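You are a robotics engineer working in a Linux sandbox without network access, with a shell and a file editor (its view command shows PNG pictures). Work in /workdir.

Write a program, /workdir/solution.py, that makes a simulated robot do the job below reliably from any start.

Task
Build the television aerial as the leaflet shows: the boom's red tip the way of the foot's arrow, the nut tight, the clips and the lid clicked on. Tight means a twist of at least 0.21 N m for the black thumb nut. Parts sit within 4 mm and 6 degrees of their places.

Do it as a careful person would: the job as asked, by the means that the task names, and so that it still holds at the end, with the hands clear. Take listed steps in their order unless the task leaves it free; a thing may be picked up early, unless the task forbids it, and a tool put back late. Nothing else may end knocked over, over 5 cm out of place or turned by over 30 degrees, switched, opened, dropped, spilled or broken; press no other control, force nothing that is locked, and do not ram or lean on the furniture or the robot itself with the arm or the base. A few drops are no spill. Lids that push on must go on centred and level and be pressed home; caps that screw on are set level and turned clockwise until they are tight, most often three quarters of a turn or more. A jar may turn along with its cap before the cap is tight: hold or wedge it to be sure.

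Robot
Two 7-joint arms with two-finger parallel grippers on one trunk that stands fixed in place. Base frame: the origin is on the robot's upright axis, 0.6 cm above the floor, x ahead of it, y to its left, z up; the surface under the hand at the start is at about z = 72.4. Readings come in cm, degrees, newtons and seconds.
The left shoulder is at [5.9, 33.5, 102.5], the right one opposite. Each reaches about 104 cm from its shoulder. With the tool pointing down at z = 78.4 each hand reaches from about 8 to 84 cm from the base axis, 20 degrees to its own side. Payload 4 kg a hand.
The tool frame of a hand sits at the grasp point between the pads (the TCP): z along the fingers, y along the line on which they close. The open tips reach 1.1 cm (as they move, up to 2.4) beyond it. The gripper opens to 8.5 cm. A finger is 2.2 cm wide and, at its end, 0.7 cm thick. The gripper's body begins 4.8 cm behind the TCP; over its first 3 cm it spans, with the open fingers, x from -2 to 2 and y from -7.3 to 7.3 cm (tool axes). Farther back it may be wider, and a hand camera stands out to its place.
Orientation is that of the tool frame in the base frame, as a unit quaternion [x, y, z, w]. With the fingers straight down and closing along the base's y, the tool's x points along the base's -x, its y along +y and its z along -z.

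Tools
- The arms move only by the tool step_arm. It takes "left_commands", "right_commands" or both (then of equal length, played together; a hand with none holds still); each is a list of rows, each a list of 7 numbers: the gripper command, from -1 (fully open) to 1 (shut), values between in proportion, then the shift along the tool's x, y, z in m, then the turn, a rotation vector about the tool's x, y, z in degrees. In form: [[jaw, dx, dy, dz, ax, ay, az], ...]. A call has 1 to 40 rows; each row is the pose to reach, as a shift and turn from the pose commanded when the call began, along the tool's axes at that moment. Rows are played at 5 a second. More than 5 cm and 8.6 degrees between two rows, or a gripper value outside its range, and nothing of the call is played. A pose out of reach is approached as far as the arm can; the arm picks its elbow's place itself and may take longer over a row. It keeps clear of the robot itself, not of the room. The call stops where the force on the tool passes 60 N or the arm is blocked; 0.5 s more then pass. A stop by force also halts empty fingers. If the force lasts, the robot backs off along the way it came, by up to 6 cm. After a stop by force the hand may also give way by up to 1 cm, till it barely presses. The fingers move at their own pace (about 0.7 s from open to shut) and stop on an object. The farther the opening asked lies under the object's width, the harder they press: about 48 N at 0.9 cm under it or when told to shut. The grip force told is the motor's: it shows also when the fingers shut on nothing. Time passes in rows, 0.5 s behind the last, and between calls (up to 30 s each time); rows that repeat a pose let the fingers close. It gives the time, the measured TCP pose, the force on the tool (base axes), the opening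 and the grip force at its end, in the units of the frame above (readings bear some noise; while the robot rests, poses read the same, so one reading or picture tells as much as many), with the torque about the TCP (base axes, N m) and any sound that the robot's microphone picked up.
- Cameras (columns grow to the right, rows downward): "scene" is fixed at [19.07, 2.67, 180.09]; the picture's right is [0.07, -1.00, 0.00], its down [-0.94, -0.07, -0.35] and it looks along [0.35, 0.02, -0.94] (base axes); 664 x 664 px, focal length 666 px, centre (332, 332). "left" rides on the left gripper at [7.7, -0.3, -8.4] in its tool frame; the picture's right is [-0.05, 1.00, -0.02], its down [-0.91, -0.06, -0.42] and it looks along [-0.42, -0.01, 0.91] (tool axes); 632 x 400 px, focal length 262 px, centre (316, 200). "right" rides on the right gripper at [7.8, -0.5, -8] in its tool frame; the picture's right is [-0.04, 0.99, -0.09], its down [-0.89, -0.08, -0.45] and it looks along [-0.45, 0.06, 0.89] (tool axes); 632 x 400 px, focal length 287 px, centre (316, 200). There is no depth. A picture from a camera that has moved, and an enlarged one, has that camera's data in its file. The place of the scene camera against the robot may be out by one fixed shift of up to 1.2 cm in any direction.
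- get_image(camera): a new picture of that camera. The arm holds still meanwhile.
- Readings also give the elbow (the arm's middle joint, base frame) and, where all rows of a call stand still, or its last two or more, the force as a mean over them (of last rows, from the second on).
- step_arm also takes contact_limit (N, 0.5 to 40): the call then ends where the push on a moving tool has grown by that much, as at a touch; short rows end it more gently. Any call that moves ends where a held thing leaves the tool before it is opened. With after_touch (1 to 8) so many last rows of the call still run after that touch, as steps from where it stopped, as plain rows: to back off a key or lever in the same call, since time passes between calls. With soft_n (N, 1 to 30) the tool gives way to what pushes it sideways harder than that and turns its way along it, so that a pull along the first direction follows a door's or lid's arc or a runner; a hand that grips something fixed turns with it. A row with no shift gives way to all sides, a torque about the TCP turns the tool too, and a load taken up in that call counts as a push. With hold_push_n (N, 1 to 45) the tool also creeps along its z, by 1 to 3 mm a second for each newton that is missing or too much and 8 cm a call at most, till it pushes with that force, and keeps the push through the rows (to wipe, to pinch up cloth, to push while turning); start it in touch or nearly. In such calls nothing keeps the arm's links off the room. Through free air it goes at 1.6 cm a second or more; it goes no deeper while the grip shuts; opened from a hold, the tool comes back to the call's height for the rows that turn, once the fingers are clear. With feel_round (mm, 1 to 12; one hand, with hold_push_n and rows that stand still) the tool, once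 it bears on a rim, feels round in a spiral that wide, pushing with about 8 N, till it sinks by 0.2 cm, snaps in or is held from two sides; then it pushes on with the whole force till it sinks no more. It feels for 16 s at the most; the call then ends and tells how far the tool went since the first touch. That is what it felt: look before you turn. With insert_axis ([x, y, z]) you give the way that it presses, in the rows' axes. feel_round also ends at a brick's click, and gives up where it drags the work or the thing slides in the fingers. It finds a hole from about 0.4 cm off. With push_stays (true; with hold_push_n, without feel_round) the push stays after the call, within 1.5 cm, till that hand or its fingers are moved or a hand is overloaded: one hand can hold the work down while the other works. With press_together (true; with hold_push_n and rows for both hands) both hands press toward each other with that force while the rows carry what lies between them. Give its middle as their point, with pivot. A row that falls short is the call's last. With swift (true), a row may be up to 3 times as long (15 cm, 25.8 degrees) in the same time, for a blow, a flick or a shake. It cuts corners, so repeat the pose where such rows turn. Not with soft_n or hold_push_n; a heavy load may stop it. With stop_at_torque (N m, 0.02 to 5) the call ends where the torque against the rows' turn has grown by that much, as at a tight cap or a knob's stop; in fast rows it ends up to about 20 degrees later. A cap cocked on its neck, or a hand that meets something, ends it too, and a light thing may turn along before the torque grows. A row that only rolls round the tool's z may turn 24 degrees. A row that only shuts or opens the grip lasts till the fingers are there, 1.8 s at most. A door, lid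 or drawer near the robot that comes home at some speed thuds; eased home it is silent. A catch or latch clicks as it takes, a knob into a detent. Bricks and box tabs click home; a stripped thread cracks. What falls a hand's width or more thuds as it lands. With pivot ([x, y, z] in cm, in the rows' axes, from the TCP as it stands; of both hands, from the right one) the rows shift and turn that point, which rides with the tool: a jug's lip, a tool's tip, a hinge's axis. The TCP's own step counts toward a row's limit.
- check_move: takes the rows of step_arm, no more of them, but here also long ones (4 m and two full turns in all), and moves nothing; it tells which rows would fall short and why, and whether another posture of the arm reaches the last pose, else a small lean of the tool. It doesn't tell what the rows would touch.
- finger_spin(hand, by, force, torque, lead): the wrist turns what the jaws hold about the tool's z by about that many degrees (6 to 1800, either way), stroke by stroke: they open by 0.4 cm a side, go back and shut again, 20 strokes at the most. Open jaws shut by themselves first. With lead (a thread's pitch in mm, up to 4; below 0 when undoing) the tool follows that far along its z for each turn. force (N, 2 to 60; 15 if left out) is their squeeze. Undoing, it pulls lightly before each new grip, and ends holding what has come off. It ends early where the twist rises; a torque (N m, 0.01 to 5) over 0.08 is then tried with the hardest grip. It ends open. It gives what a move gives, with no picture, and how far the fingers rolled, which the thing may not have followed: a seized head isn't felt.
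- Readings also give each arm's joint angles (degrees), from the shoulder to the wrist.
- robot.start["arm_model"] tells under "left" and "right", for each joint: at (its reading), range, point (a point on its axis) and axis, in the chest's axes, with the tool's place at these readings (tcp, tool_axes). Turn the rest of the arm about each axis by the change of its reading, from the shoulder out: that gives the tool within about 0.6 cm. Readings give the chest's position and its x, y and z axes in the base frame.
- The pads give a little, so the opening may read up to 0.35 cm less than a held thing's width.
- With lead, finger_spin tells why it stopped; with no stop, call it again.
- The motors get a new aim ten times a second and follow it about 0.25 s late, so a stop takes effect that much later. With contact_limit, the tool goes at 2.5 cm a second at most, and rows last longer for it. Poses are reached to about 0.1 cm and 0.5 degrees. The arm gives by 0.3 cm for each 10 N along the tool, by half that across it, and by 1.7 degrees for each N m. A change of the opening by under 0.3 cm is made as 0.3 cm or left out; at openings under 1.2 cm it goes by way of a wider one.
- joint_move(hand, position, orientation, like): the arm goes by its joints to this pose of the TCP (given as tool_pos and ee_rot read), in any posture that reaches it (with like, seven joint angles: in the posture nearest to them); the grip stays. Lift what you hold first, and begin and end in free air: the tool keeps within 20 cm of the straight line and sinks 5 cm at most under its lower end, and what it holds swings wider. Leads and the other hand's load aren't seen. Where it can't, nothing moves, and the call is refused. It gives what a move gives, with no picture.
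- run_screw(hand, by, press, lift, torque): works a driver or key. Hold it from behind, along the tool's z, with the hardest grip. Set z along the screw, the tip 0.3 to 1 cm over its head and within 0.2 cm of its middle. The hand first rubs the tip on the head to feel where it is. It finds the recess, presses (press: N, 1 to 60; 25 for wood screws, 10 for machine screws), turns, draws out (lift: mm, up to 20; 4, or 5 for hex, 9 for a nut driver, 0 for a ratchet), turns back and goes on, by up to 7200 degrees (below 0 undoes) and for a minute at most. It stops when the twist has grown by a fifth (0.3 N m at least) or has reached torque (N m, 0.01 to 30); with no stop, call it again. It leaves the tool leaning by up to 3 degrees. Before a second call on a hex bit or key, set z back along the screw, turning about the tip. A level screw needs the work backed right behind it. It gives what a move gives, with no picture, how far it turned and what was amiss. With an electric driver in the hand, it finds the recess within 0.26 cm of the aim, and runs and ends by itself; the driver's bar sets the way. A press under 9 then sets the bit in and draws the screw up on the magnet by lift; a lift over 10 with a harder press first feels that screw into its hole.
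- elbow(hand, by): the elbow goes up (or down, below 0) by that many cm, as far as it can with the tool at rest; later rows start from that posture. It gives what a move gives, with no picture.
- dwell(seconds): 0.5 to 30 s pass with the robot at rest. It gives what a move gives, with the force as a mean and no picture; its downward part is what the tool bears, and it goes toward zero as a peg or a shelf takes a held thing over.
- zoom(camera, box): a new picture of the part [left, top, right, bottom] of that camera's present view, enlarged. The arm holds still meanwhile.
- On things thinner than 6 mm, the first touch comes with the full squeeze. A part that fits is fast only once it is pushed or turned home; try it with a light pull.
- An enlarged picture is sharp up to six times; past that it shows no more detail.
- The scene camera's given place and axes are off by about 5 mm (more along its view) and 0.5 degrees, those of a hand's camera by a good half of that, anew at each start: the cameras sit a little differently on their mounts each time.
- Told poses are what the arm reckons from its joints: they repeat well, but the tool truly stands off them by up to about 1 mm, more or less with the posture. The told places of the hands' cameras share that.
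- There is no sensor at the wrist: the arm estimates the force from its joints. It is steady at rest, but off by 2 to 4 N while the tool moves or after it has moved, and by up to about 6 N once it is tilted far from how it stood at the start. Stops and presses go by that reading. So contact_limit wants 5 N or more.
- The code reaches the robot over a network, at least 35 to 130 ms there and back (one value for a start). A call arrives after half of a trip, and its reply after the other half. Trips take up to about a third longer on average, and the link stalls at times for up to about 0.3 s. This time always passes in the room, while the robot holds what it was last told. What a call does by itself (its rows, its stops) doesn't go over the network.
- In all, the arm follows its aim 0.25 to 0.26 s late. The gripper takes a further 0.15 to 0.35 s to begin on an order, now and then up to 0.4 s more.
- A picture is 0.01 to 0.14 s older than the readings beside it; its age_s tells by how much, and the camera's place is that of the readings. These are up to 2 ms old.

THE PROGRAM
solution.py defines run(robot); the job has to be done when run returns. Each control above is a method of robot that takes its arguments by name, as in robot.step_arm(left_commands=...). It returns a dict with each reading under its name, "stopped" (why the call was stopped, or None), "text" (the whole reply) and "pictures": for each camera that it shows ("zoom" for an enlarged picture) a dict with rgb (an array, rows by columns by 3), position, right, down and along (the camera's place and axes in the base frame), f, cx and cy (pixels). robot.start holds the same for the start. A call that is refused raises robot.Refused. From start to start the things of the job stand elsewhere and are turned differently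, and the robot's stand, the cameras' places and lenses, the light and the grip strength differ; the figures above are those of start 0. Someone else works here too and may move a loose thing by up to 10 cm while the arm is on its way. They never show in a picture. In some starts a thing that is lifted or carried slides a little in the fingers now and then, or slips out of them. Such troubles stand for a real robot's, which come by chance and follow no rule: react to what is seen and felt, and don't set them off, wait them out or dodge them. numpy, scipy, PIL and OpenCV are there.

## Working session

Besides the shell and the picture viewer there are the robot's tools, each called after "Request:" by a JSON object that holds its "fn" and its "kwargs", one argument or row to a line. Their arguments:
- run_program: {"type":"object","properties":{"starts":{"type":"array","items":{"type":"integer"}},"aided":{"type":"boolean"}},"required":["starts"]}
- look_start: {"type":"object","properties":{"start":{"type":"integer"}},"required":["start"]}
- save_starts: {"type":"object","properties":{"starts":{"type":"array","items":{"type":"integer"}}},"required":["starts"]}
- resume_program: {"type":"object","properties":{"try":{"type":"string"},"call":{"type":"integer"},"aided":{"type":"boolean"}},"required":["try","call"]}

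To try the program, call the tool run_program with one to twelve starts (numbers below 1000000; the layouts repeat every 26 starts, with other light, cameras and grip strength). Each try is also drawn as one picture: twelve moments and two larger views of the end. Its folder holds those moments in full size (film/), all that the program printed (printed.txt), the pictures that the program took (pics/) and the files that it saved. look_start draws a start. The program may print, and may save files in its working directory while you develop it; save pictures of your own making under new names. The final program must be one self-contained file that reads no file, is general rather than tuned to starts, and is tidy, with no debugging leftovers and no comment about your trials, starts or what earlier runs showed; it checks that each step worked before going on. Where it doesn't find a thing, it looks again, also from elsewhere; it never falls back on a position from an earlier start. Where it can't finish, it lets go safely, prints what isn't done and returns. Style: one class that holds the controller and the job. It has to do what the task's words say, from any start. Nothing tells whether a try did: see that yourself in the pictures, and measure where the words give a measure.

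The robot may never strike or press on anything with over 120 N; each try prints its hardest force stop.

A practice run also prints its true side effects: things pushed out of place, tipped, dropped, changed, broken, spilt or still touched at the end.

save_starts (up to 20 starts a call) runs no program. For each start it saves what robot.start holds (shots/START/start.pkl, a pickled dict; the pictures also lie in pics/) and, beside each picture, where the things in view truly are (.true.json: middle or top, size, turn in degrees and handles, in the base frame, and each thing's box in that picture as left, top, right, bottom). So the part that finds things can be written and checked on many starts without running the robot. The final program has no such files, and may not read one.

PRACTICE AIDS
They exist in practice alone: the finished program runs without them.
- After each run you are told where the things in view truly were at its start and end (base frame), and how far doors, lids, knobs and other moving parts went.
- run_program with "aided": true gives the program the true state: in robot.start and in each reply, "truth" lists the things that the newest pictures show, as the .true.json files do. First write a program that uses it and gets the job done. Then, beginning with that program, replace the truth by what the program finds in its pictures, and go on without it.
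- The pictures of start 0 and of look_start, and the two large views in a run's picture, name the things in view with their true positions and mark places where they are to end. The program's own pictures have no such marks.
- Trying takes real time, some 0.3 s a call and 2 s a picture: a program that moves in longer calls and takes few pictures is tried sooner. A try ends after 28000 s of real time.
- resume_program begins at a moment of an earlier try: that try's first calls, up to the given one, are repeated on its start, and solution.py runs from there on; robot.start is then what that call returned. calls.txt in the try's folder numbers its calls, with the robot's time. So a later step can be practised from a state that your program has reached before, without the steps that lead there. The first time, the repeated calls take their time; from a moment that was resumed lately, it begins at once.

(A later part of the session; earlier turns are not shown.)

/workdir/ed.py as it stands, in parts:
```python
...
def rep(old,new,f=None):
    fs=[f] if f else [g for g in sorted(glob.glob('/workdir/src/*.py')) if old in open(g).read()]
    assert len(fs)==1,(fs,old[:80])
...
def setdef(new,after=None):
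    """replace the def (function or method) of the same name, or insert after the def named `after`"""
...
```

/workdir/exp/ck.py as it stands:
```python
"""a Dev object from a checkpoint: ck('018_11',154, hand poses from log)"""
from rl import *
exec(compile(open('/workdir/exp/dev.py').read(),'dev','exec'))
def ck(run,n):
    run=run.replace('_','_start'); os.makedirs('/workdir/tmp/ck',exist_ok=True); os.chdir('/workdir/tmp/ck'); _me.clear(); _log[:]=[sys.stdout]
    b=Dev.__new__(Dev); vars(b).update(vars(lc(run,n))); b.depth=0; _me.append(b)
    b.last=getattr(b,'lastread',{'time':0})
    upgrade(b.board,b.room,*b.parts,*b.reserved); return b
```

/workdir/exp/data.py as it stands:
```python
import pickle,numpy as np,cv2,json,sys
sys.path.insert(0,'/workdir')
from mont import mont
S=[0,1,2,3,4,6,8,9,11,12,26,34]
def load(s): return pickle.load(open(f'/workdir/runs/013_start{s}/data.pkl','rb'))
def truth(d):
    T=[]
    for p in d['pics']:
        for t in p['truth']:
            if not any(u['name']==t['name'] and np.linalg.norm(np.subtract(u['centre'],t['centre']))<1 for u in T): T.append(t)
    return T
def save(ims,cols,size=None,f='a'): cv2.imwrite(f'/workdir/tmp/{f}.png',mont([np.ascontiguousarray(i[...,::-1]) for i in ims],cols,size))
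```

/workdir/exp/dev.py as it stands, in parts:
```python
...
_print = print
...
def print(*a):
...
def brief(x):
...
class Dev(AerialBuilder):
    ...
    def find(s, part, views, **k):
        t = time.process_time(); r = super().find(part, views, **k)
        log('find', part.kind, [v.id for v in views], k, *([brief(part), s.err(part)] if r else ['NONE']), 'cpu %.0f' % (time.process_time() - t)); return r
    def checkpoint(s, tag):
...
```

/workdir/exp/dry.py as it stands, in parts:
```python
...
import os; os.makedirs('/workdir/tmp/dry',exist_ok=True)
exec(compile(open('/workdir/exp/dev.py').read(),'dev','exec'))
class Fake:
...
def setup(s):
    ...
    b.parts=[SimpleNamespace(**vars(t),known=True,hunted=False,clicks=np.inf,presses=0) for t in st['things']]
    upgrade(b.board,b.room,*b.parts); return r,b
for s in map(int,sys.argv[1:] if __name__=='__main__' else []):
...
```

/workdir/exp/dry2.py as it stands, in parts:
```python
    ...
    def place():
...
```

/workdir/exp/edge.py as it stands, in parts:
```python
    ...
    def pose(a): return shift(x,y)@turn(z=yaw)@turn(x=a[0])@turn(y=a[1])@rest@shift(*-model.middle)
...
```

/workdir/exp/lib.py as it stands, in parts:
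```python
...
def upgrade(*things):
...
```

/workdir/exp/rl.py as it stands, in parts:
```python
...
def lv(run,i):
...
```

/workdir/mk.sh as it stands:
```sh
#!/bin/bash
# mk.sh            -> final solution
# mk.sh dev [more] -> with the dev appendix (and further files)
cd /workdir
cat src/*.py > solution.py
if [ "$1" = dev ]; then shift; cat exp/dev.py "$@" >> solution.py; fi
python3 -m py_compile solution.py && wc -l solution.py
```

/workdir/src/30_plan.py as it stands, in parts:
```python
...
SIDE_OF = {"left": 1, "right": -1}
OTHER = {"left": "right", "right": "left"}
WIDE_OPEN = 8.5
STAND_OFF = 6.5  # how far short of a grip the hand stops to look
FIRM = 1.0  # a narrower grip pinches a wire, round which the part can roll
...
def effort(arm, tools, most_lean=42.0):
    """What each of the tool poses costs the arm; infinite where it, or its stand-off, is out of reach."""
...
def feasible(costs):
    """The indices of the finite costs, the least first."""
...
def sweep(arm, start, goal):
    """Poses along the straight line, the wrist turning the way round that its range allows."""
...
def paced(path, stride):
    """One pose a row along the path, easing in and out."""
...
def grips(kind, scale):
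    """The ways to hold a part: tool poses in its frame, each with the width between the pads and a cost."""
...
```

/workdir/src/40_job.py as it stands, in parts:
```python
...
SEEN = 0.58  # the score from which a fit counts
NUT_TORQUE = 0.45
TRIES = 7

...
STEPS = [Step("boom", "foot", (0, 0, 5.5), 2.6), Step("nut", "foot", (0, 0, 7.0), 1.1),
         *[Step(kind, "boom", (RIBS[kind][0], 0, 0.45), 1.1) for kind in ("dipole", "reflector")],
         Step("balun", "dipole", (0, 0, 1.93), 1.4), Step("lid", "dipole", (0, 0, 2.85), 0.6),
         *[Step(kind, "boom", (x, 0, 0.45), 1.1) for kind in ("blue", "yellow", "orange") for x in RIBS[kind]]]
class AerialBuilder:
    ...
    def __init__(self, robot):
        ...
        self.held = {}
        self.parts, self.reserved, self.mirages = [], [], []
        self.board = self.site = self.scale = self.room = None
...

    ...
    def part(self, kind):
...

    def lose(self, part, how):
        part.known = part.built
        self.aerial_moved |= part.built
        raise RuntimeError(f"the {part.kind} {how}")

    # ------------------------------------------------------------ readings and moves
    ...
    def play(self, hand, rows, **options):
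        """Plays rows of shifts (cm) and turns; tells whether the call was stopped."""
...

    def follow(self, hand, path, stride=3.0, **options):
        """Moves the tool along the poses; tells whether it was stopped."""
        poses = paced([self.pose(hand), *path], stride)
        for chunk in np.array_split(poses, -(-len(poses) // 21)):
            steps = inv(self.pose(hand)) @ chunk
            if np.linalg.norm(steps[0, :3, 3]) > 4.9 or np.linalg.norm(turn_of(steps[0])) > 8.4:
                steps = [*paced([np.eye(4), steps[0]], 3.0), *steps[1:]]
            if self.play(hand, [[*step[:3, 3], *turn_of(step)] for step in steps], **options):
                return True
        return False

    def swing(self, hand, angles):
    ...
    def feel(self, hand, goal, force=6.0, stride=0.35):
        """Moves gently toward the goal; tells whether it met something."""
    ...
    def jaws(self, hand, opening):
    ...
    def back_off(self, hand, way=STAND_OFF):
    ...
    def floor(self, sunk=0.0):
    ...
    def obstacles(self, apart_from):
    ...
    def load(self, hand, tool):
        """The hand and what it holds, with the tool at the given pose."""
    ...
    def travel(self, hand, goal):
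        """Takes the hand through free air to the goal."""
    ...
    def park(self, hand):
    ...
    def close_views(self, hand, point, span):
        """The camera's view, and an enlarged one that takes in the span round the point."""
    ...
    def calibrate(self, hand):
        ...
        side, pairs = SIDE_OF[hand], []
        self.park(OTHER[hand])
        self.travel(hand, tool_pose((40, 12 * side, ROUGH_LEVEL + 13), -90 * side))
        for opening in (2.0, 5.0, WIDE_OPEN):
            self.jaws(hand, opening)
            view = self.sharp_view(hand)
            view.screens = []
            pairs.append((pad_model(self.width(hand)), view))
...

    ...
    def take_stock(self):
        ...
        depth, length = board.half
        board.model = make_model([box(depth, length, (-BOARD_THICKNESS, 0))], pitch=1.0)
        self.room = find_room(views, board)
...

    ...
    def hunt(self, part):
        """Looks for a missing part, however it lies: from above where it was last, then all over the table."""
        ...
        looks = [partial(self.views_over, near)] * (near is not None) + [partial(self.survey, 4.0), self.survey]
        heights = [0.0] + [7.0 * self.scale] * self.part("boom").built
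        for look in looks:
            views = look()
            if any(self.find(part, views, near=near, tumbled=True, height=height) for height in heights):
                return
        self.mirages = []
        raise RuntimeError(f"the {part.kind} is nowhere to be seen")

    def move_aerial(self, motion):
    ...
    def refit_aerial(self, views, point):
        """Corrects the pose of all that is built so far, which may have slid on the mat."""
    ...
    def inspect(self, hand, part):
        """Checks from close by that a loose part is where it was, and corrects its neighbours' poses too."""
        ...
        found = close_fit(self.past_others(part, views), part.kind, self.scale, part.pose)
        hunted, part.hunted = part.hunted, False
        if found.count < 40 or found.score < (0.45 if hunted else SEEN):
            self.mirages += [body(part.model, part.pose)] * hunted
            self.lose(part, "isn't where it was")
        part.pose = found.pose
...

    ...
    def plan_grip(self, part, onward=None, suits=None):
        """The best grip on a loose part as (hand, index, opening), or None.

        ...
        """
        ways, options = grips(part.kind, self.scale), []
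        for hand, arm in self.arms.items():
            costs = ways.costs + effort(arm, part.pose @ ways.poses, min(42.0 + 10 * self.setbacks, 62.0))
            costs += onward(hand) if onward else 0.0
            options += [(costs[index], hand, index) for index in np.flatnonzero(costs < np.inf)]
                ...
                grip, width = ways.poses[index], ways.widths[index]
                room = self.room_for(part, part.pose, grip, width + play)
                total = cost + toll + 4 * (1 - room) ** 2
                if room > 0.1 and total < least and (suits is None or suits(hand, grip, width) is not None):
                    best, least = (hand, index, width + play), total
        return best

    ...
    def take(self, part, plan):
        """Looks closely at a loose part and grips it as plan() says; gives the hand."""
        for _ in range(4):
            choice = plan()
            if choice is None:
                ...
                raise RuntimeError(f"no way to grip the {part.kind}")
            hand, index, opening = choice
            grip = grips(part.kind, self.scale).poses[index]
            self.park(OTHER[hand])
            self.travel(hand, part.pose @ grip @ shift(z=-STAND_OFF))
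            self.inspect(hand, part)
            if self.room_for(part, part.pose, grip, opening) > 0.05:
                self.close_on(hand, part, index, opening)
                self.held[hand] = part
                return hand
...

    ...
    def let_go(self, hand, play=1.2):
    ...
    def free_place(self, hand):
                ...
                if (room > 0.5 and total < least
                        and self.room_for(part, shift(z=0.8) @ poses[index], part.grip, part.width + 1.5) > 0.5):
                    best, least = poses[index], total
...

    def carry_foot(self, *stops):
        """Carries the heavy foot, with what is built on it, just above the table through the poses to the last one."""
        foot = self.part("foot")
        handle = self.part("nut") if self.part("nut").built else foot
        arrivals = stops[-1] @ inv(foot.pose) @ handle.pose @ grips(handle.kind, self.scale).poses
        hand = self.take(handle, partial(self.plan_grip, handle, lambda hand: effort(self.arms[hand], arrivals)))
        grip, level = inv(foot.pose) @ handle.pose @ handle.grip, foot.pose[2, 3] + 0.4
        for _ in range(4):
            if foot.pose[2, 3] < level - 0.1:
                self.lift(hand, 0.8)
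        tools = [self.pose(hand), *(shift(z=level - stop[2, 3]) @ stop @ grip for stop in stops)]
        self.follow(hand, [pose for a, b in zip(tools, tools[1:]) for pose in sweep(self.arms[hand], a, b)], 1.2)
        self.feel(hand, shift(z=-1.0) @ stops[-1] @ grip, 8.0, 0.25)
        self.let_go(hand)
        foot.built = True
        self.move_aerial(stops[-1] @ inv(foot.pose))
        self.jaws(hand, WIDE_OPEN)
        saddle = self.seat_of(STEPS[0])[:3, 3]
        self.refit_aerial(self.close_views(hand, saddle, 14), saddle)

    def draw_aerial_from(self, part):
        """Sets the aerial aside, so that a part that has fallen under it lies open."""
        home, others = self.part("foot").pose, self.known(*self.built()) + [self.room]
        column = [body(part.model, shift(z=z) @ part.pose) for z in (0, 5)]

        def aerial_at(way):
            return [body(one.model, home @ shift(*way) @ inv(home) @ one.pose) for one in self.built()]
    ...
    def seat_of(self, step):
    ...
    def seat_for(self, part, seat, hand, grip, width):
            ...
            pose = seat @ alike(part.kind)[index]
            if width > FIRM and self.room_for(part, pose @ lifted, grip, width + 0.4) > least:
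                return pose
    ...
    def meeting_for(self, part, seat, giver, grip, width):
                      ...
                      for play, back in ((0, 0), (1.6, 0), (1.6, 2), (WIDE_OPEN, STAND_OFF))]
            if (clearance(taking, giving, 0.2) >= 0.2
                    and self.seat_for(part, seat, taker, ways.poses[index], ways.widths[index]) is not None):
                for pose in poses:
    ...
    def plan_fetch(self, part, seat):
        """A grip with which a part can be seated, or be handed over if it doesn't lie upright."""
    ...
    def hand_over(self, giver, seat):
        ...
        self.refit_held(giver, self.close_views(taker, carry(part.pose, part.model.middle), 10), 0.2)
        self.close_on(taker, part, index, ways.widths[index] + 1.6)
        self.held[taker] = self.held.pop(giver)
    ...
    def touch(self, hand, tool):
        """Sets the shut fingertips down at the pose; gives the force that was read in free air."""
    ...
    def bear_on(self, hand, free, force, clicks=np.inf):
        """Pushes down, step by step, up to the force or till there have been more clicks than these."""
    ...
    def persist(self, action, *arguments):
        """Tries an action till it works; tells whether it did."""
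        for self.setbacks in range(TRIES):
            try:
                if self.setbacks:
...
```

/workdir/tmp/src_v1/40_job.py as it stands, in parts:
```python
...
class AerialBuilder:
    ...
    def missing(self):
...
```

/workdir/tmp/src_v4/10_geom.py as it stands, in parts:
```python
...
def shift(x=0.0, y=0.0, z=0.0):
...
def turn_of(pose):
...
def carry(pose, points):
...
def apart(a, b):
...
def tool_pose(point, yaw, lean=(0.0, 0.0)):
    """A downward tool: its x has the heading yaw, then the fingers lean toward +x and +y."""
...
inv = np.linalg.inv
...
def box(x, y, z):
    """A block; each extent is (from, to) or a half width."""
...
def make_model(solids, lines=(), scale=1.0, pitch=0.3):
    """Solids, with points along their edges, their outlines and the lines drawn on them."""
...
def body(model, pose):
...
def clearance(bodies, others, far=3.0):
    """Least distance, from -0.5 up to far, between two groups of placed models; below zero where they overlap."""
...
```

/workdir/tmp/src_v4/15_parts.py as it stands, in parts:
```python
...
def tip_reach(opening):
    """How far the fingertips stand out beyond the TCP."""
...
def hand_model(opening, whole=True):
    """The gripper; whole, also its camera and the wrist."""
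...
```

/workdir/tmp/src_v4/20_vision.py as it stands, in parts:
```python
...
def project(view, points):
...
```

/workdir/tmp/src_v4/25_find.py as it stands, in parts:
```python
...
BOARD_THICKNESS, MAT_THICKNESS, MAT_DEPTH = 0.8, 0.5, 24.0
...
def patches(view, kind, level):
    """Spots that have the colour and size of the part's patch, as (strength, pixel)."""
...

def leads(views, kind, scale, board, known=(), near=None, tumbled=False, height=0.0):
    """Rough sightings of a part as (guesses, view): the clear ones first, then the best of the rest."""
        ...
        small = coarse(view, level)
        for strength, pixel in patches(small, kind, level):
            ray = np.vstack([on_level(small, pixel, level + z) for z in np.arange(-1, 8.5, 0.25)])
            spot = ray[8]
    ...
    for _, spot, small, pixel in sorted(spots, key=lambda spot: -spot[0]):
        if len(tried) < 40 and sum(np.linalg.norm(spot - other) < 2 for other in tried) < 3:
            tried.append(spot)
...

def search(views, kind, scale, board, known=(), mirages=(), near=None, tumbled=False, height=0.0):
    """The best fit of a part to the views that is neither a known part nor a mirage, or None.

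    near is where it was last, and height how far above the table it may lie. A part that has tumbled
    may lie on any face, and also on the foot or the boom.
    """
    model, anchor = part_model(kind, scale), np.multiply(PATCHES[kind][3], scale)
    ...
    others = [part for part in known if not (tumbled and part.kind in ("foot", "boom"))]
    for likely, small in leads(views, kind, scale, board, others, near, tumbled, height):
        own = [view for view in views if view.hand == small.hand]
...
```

```bash
cd /workdir && cat > /tmp/e.py <<'E'
import sys; sys.path.insert(0,'/workdir'); sys.path.insert(0,'/workdir/exp')
from ed import *
setdef('''
    def follow(self, hand, path, stride=3.0, **options):
        """Moves the tool along the poses; tells whether it was stopped or fell short."""
        start = self.pose(hand)
        poses = paced([start, *path], stride)
        for chunk in np.array_split(poses, -(-len(poses) // 40)):
            rows, start = [[*step[:3, 3], *turn_of(step)] for step in inv(start) @ chunk], chunk[-1]
            if self.play(hand, rows, **options) or apart(self.pose(hand), start) > 3.0:
                return True
        return False
''')
setdef('''
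    def carry_foot(self, *stops):
        """Takes the foot, with what is built on it, through the poses to the last one.

        A stretched arm may bear only part of its weight, so the other hand keeps the board from being dragged along.
        """
        foot = self.part("foot")
        handle = self.part("nut") if self.part("nut").built else foot
        arrivals = stops[-1] @ inv(foot.pose) @ handle.pose @ grips(handle.kind, self.scale).poses
        hand = self.take(handle, partial(self.plan_grip, handle, lambda hand: effort(self.arms[hand], arrivals)))
        grip, level = inv(foot.pose) @ handle.pose @ handle.grip, foot.pose[2, 3] + 1.3
        tools = [shift(z=level - stop[2, 3]) @ stop @ grip for stop in (foot.pose, *stops)]
        path = [pose for a, b in zip(tools, tools[1:]) for pose in sweep(self.arms[hand], a, b)]
        helped = clearance([foot], [self.board]) < 0.5 and self.hold_board(
            OTHER[hand], [one for tool in path[::3] for one in self.load(hand, tool)])
        self.follow(hand, path, 1.0)
        self.feel(hand, shift(z=-1.0) @ stops[-1] @ grip, 8.0, 0.25)
        self.let_go(hand)
        if helped:
            self.back_off(OTHER[hand])
        foot.built = True
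        self.move_aerial(stops[-1] @ inv(foot.pose))
        self.jaws(hand, WIDE_OPEN)
        saddle = self.seat_of(STEPS[0])[:3, 3]
        self.refit_aerial(self.close_views(hand, saddle, 14), saddle)
''')
setdef('''
    def hold_board(self, hand, passing):
        """Holds the board down with the fingertips, well clear of the passing bodies; tells whether there was room."""
        depth, length = self.board.half
        tools = self.board.pose @ np.array([tool_pose((x - depth, y * SIDE_OF[hand], tip_reach(0)), yaw)
                                            for x in (2, 5, 8, 11) for y in np.arange(length - 2, 10, -2)
                                            for yaw in range(0, 360, 45)])
        costs = effort(self.arms[hand], tools) + np.abs(36 - tools[:, 1, 3] * SIDE_OF[hand]) / 10
        for tool in tools[feasible(costs)]:
            fingers = [body(hand_model(0.0), tool)]
            if clearance(fingers, self.obstacles(None)) > 1.2 and clearance(fingers, passing, 7.0) >= 7.0:
                self.bear_on(hand, self.touch(hand, tool), 22.0)
                return True
        return False
''',after='uncover')
setdef('''
    def room_for(self, part, pose, grip, width, play):
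        """How clear of everything the hand, open by the play, stays on its way to a grip on the part at the pose."""
        sunk = self.board.pose[2, 3] - carry(pose, part.model.points)[:, 2].min()
        ground = [self.floor(np.clip(sunk - BOARD_THICKNESS, 0, MAT_THICKNESS)),
                  body(self.board.model, self.board.pose @ shift(z=-np.clip(sunk, 0, 0.3) * (sunk < 0.4)))]
        hands = [body(hand_model(round(width + play, 1)), pose @ grip @ shift(z=-back)) for back in (0, 1.5, 4)]
        least = max(0.15 - 0.1 * self.setbacks, -0.15)
        if (clearance([hands[0], body(hand_model(round(width, 1)), pose @ grip)], ground, least) < least
                or clearance(hands[:1], [body(part.model, pose)], 0.1) < 0.1):
            return -1.0
        return clearance(hands, self.obstacles(part), 1.0)
''')
rep('self.room_for(part, part.pose, grip, width + play)','self.room_for(part, part.pose, grip, width, play)')
rep('best, least = (hand, index, width + play), total','best, least = (hand, index, play), total')
rep('as (hand, index, opening), or None','as (hand, index, play), or None')
rep('''            costs = ways.costs + effort(arm, part.pose @ ways.poses, min(42.0 + 10 * self.setbacks, 62.0))
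''','''            costs = ways.costs + shunned + effort(arm, tools, min(42.0 + 10 * self.setbacks, 62.0))
''')
rep('''        ways, options = grips(part.kind, self.scale), []
''','''        ways, options = grips(part.kind, self.scale), []
        tools = part.pose @ ways.poses
        shunned = sum(np.maximum(4 - 2 * np.linalg.norm(tools - missed, axis=(1, 2)), 0) for missed in self.misses)
''')
rep('self.parts, self.reserved, self.mirages = [], [], []','self.parts, self.reserved, self.mirages, self.misses = [], [], [], []')
setdef('''
    def close_on(self, hand, part, index, play):
        """Goes in from the stand-off, shuts the fingers and checks what they have."""
        ways = grips(part.kind, self.scale)
        goal, width = part.pose @ ways.poses[index], ways.widths[index]
        self.misses.append(goal)
        self.jaws(hand, width + play)
        if self.feel(hand, goal @ shift(z=0.1 * min(self.setbacks, 2) * (width < FIRM)), 6.0, 0.45):
            self.back_off(hand, 0.15)
            if (inv(goal) @ self.pose(hand))[2, 3] < (-0.55 if width > FIRM else -0.3):
                raise RuntimeError(f"the fingers met something over the {part.kind}")
        self.jaws(hand, 0.0)
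        if self.width(hand) < 0.25 and part.hunted:
            self.lose(part, "isn't where it seemed")
        if not max(width - 0.4, 0.3) < self.width(hand) < width + 0.3:
            self.jaws(hand, width + play)
            raise RuntimeError(f"the fingers missed the {part.kind}")
        off = inv(self.misses.pop()) @ self.pose(hand)
        part.grip, part.width, part.hunted = ways.poses[index] @ shift(off[0, 3], 0, off[2, 3]), width, False
''')
rep('''            hand, index, opening = choice
''','''            hand, index, play = choice
''')
rep('''            grip = grips(part.kind, self.scale).poses[index]
            self.park(OTHER[hand])
            self.travel(hand, part.pose @ grip @ shift(z=-STAND_OFF))
            self.inspect(hand, part)
            if self.room_for(part, part.pose, grip, opening) > 0.05:
                self.close_on(hand, part, index, opening)
''','''            self.park(OTHER[hand])
            self.travel(hand, part.pose @ ways.poses[index] @ shift(z=-STAND_OFF))
            self.inspect(hand, part)
            if self.room_for(part, part.pose, ways.poses[index], ways.widths[index], play) > 0.05:
                self.close_on(hand, part, index, play)
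''')
rep('''says; gives the hand."""
        for _ in range(4):''','''says; gives the hand."""
        ways = grips(part.kind, self.scale)
        for _ in range(4):''')
rep('part.grip, part.width + 1.5) > 0.5','part.grip, part.width, 1.5) > 0.5')
rep('pose @ lifted, grip, width + 0.4)','pose @ lifted, grip, width, 0.4)')
rep('self.close_on(taker, part, index, ways.widths[index] + 1.6)','self.close_on(taker, part, index, 1.6)')
rep('''            if (clearance(taking, giving, 0.2) >= 0.2
''','''            if (clearance(taking, giving, 0.3) > (0.0 if giver in self.held else 0.25)
''')
rep('''        hunted, part.hunted = part.hunted, False
        if found.count < 40 or found.score < (0.45 if hunted else SEEN):
            self.mirages += [body(part.model, part.pose)] * hunted
''','''        if found.count < 40 or found.score < (0.45 if part.hunted else SEEN):
''')
rep('''    def lose(self, part, how):
        part.known = part.built
''','''    def lose(self, part, how):
        """Gives a part up as missing. If it hasn't been held since a hunt, what was seen there is a mirage."""
        self.mirages += [body(part.model, part.pose)] * part.hunted
        part.known = part.built
''')
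rep('box(depth, length, (-BOARD_THICKNESS, 0))','box(depth + 0.3, length + 0.3, (-BOARD_THICKNESS, 0))')
rep('TRIES = 7','TRIES = 10')
rep('''        for self.setbacks in range(TRIES):
            try:''','''        for tries in range(TRIES):
            self.setbacks = min(tries, 5)
            try:''')
E
python3 /tmp/e.py && ./mk.sh dev && grep -n "hunted" src/*.py
```

```text
1910 solution.py
src/40_job.py:43:        self.mirages += [body(part.model, part.pose)] * part.hunted
src/40_job.py:260:                                      hunted=False, built=False, clicks=np.inf, presses=0)
src/40_job.py:279:        near, part.pose, part.hunted = None if part.pose is None else part.pose[:3, 3], None, True
src/40_job.py:343:        if found.count < 40 or found.score < (0.45 if part.hunted else SEEN):
src/40_job.py:412:        if self.width(hand) < 0.25 and part.hunted:
src/40_job.py:418:        part.grip, part.width, part.hunted = ways.poses[index] @ shift(off[0, 3], 0, off[2, 3]), width, False
```

```bash
cd /workdir && cat > /tmp/e.py <<'E'
import sys; sys.path.insert(0,'/workdir'); sys.path.insert(0,'/workdir/exp')
from ed import *
rep('''            self.back_off(hand, 0.15)
            if (inv(goal) @ self.pose(hand))[2, 3] < (-0.55 if width > FIRM else -0.3):
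                raise RuntimeError(f"the fingers met something over the {part.kind}")
''','''            self.back_off(hand, 0.15)
        if apart(self.pose(hand), goal @ shift(z=0.25 * (width < FIRM))) > 0.55:
            raise RuntimeError(f"the fingers met something over the {part.kind}")
''')
rep('''        for tries in range(TRIES):
''','''        self.mirages, self.misses = [], []
        for tries in range(TRIES):
''')
rep('''def leads(views, kind, scale, board, known=(), near=None, tumbled=False, height=0.0):''','''def leads(views, kind, scale, board, known=(), near=None, tumbled=False, height=0.0, places=()):''')
rep('''        for strength, pixel in patches(small, kind, level):
''','''        for strength, pixel in [(1.0, project(small, place[None])) for place in places] or patches(small, kind, level):
''')
rep('if len(tried) < 40 and','if len(tried) < 40 + 2 * len(places) and')
rep('''mirages=(), near=None, tumbled=False, height=0.0):''','''mirages=(), near=None, tumbled=False, height=0.0, places=()):''')
rep('''    near is where it was last, and height how far above the table it may lie. A part that has tumbled
    may lie on any face, and also on the foot or the boom.
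''','''    near is where it was last, height how far above the table it may lie, and places are where to try if its
    colour doesn't give it away. A part that has tumbled may lie on any face, and also on the foot or the boom.
''')
rep('others, near, tumbled, height):','others, near, tumbled, height, places):')
rep('''        heights = [0.0] + [7.0 * self.scale] * self.part("boom").built
        for look in looks:
            views = look()
            if any(self.find(part, views, near=near, tumbled=True, height=height) for height in heights):
                return
''','''        perches = [{}] + [dict(height=7.0 * self.scale)] * self.part("boom").built
        if part.kind == "nut":  # it is as dark as the foot's plate
            plate = np.array(list(itertools.product(np.linspace(-7, 7, 8), np.linspace(-4.2, 4.2, 5), [2.3])))
            perches.insert(1, dict(height=1.2 * self.scale, places=carry(self.part("foot").pose, plate * self.scale)))
        for look in looks:
            views = look()
            if any(self.find(part, views, near=near, tumbled=True, **perch) for perch in perches):
                return
''')
E
python3 /tmp/e.py && ./mk.sh dev && sed -i "s/log('find', part.kind, \[v.id for v in views\], k,/log('find', part.kind, [v.id for v in views], k.get('height'),/" exp/dev.py && cat > /tmp/q.py <<'E'
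import sys; sys.path.insert(0,'/workdir/exp')
from ck import *
from ck import _print
b=ck('024_46',177); V=[lv('024_start46',i) for i in (185,191,197)]; nut=b.part('nut'); nut.known=False; b.misses=[]
b.views_over=lambda p:V
b.hunt(nut); _print(brief(nut),b.plan_grip(nut), b.plan_fetch(nut,b.seat_of(STEPS[1])))
E
export OMP_NUM_THREADS=1; python3 /tmp/q.py; cd exp; python3 - <<'E'
import re
s=open('dry.py').read()
s=s.replace("    upgrade(b.board,b.room,*b.parts); return r,b","    b.board.model=make_model([box(*b.board.half+.3,(-BOARD_THICKNESS,0))],pitch=1.0)\n    upgrade(b.board,b.room,*b.parts); return r,b")
open('dry.py','w').write(s)
E
(timeout 500 python3 dry.py $(seq 100 112) > /tmp/o1 2>&1 & timeout 500 python3 dry.py $(seq 113 125) > /tmp/o2 2>&1; wait); cat /tmp/o1 /tmp/o2 | grep -v "is built"; grep -h "< hold_board" ../tmp/dry/1??/log.txt | awk '{print $5}' | sort | uniq -c
```

```text
1914 solution.py
 177  238.9 > hunt nutP(43.93 1.76 81.92 y26.8 t0.5)
 177  238.9  find nut [185, 191, 197] None NONE cpu 3
 177  238.9  find nut [185, 191, 197] 1.1627999999999998 nutP(40.27 -3.39 73.53 y-0.1 t4.6)  cpu 1
 177  238.9 > plan_grip nutP(40.27 -3.39 73.53 y-0.1 t4.6)
 177  238.9 < plan_grip [right 92 1.50] cpu 2.0
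 177  238.9 > plan_fetch nutP(40.27 -3.39 73.53 y-0.1 t4.6) P(38.05 2.67 79.08 y95.1 t0.2)
 177  238.9  > plan_grip nutP(40.27 -3.39 73.53 y-0.1 t4.6) f f
nutP(40.27 -3.39 73.53 y-0.1 t4.6) ('right', np.int64(92), 1.5) None
100 stage 15 calls 342 t 964 cpu 19 lim 0
101 stage 15 calls 352 t 981 cpu 18 lim 0
102 stage 15 calls 338 t 926 cpu 16 lim 0
103 stage 15 calls 327 t 913 cpu 16 lim 0
104 stage 15 calls 347 t 962 cpu 28 lim 0
105 stage 15 calls 341 t 953 cpu 16 lim 0
106 stage 15 calls 323 t 898 cpu 18 lim 0
107 stage 15 calls 333 t 925 cpu 25 lim 0
108 stage 15 calls 367 t 1019 cpu 21 lim 0
109 stage 15 calls 341 t 934 cpu 17 lim 0
110 stage 15 calls 349 t 973 cpu 12 lim 0
111 stage 15 calls 332 t 892 cpu 17 lim 0
112 stage 15 calls 313 t 867 cpu 15 lim 0
113 stage 15 calls 349 t 960 cpu 16 lim 0
114 stage 15 calls 329 t 918 cpu 21 lim 0
115 stage 15 calls 324 t 888 cpu 17 lim 0
116 stage 15 calls 326 t 899 cpu 12 lim 0
117 stage 15 calls 327 t 933 cpu 16 lim 0
118 stage 15 calls 339 t 939 cpu 16 lim 0
119 stage 15 calls 347 t 952 cpu 20 lim 0
120 stage 15 calls 349 t 974 cpu 17 lim 0
121 stage 15 calls 340 t 959 cpu 17 lim 0
122 stage 15 calls 345 t 967 cpu 18 lim 0
123 stage 15 calls 357 t 998 cpu 21 lim 0
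124 stage 15 calls 334 t 928 cpu 16 lim 0
125 stage 15 calls 354 t 983 cpu 16 lim 0
      2 False
     24 True
```

```bash
cd /workdir/exp && for f in $(grep -l "< hold_board False" ../tmp/dry/1??/log.txt); do echo $f; grep "> hold_board\|> carry_foot\|close_on.*foot" $f | cut -c1-200; done; python3 - <<'E'
from lib import *
for s in range(100,126):
    st=pickle.load(open(f'/workdir/tmp/st{s}.pkl','rb')); print(s,st['board'].pose[:2,3].round(),st['things'][0].pose[:2,3].round(),end='; ')
E
```

```text
../tmp/dry/100/log.txt
  24   50.1   > carry_foot P(43.90 5.21 73.28 y166.1 t0.0) P(43.90 5.21 73.28 y90.0 t0.0) P(34.90 3.00 72.48 y90.0 t0.0)
  28   57.0     > close_on left footP(69.33 11.47 73.28 y166.1 t0.0) 21 1.50
  31   63.3    > hold_board right [T(69.37 11.46 79.73 y-14 l10,-2) P(69.33 11.47 74.58 y166.1 t0.0) T(63.92 10.12 79.73 y-14 l10,-2) P(63.88 10.13 74.58 y166.1 t0.0)..]
../tmp/dry/104/log.txt
  24   61.3   > carry_foot P(50.34 7.45 74.84 y-10.9 t0.1) P(50.34 7.45 74.84 y95.8 t0.0) P(41.74 3.00 74.04 y95.8 t0.0)
  28   69.5     > close_on left footP(69.14 17.18 74.84 y-10.9 t0.1) 24 1.50
  31   75.8    > hold_board right [T(69.13 17.17 81.35 y-11 l0,0) P(69.14 17.18 76.14 y-10.9 t0.1) T(64.01 14.52 81.35 y-11 l0,0) P(64.02 14.53 76.14 y-10.9 t0.1)..]
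100 [62.  8.] [69. 11.]; 101 [62. -5.] [ 62. -13.]; 102 [71. 12.] [76. 19.]; 103 [62. 11.] [66. 18.]; 104 [67. 15.] [69. 17.]; 105 [63.  7.] [70.  8.]; 106 [69.  6.] [70. 14.]; 107 [63.  4.] [66.  5.]; 108 [65. 14.] [64. 26.]; 109 [70.  1.] [75. -9.]; 110 [63.  7.] [70.  9.]; 111 [67.  5.] [73. 18.]; 112 [66. -8.] [71. -9.]; 113 [68.  2.] [72.  5.]; 114 [ 64. -12.] [ 67. -20.]; 115 [62. 12.] [68. 17.]; 116 [69. -0.] [71.  4.]; 117 [63. -6.] [ 64. -10.]; 118 [63. -1.] [71.  7.]; 119 [70. 16.] [74. 14.]; 120 [65. 10.] [70. 13.]; 121 [67. 13.] [71. 10.]; 122 [63.  3.] [66.  8.]; 123 [64.  7.] [65. 11.]; 124 [69. -0.] [76. -6.]; 125 [69.  7.] [70. 10.]; 
```

```bash
cd /workdir && cat > /tmp/e.py <<'E'
import sys; sys.path.insert(0,'/workdir'); sys.path.insert(0,'/workdir/exp')
from ed import *
setdef('''
    def hold_board(self, hand, passing):
        """Holds the board down with the fingertips, well clear of the passing bodies; tells whether there was room."""
        (depth, length), side = self.board.half, SIDE_OF[hand]
        tools = self.board.pose @ np.array([tool_pose((x, y * side, tip_reach(0)), yaw) for yaw in range(0, 360, 45)
                                            for x in np.arange(2 - depth, 2, 2) for y in np.arange(length - 2, 5, -2)])
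        for tool in tools[feasible(effort(self.arms[hand], tools) + np.abs(36 - tools[:, 1, 3] * side) / 10)]:
            fingers = [body(hand_model(0.0), tool)]
            if clearance(fingers, self.obstacles(None)) > 0.8 and clearance(fingers, passing, 7.0) > 6.0:
                self.bear_on(hand, self.touch(hand, tool), 22.0)
                return True
        return False
''')
E
python3 /tmp/e.py && ./mk.sh dev; cd exp; export OMP_NUM_THREADS=1;  python3 dry.py 100 104 108 114; grep -h "> touch" ../tmp/dry/1{00,04,08,14}/log.txt | awk '$1<70'; (timeout 500 python3 edge.py 0 200 > /tmp/o1 2>&1 & timeout 500 python3 edge.py 1 200 > /tmp/o2 2>&1; wait); cat /tmp/o1 /tmp/o2
```

```text
1912 solution.py
the aerial is built
100 stage 15 calls 347 t 973 cpu 18 lim 0
the aerial is built
104 stage 15 calls 353 t 973 cpu 24 lim 0
the aerial is built
108 stage 15 calls 367 t 1020 cpu 18 lim 0
the aerial is built
114 stage 15 calls 329 t 918 cpu 17 lim 0
  31   63.3     > touch right T(63.40 -28.60 75.69 y0 l0,-0)
  31   75.8     > touch right T(68.88 -21.95 77.25 y6 l0,-0)
  29   64.1     > touch right T(59.48 -23.52 76.55 y5 l0,-0)
  17   40.0     > touch left T(54.68 26.23 76.91 y-5 l-0,-0)
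FAIL 48 set103 balun@0 at -13.6 1.2 yaw 235 P(60.33 52.07 73.21 y-120.9 t24.4) cpu 2 lim 0 5 ['no way to grip the balun']
OK   68 set112 lid@0 at 0.7 -7.3 yaw 351 P(84.70 22.54 73.39 y-13.7 t18.8) cpu 1 lim 0 3 ['no way to grip the lid']
FAIL 190 set107 lid@0 at 1.7 0.9 yaw 212 P(75.67 47.26 73.94 y-143.1 t15.9) cpu 2 lim 0 5 ['no way to grip the lid']
[(0, 97), (3, 1), (5, 2)]
FAIL 3 set121 dipole@-12.8 at -6.2 2.7 yaw 100 P(71.33 56.49 71.79 y104.9 t0.0) cpu 5 lim 0 5 ['no way to grip the dipole']
FAIL 165 set115 lid@0 at -5.1 2.7 yaw 309 P(68.48 54.57 73.98 y-46.9 t12.9) cpu 1 lim 0 5 ['no way to grip the lid']
OK   189 set110 lid@0 at -14.5 2.0 yaw 51 P(61.36 48.29 73.82 y53.2 t11.8) cpu 3 lim 0 3 ['no way to grip the lid']
[(0, 90), (1, 5), (2, 2), (3, 1), (5, 2)]
```

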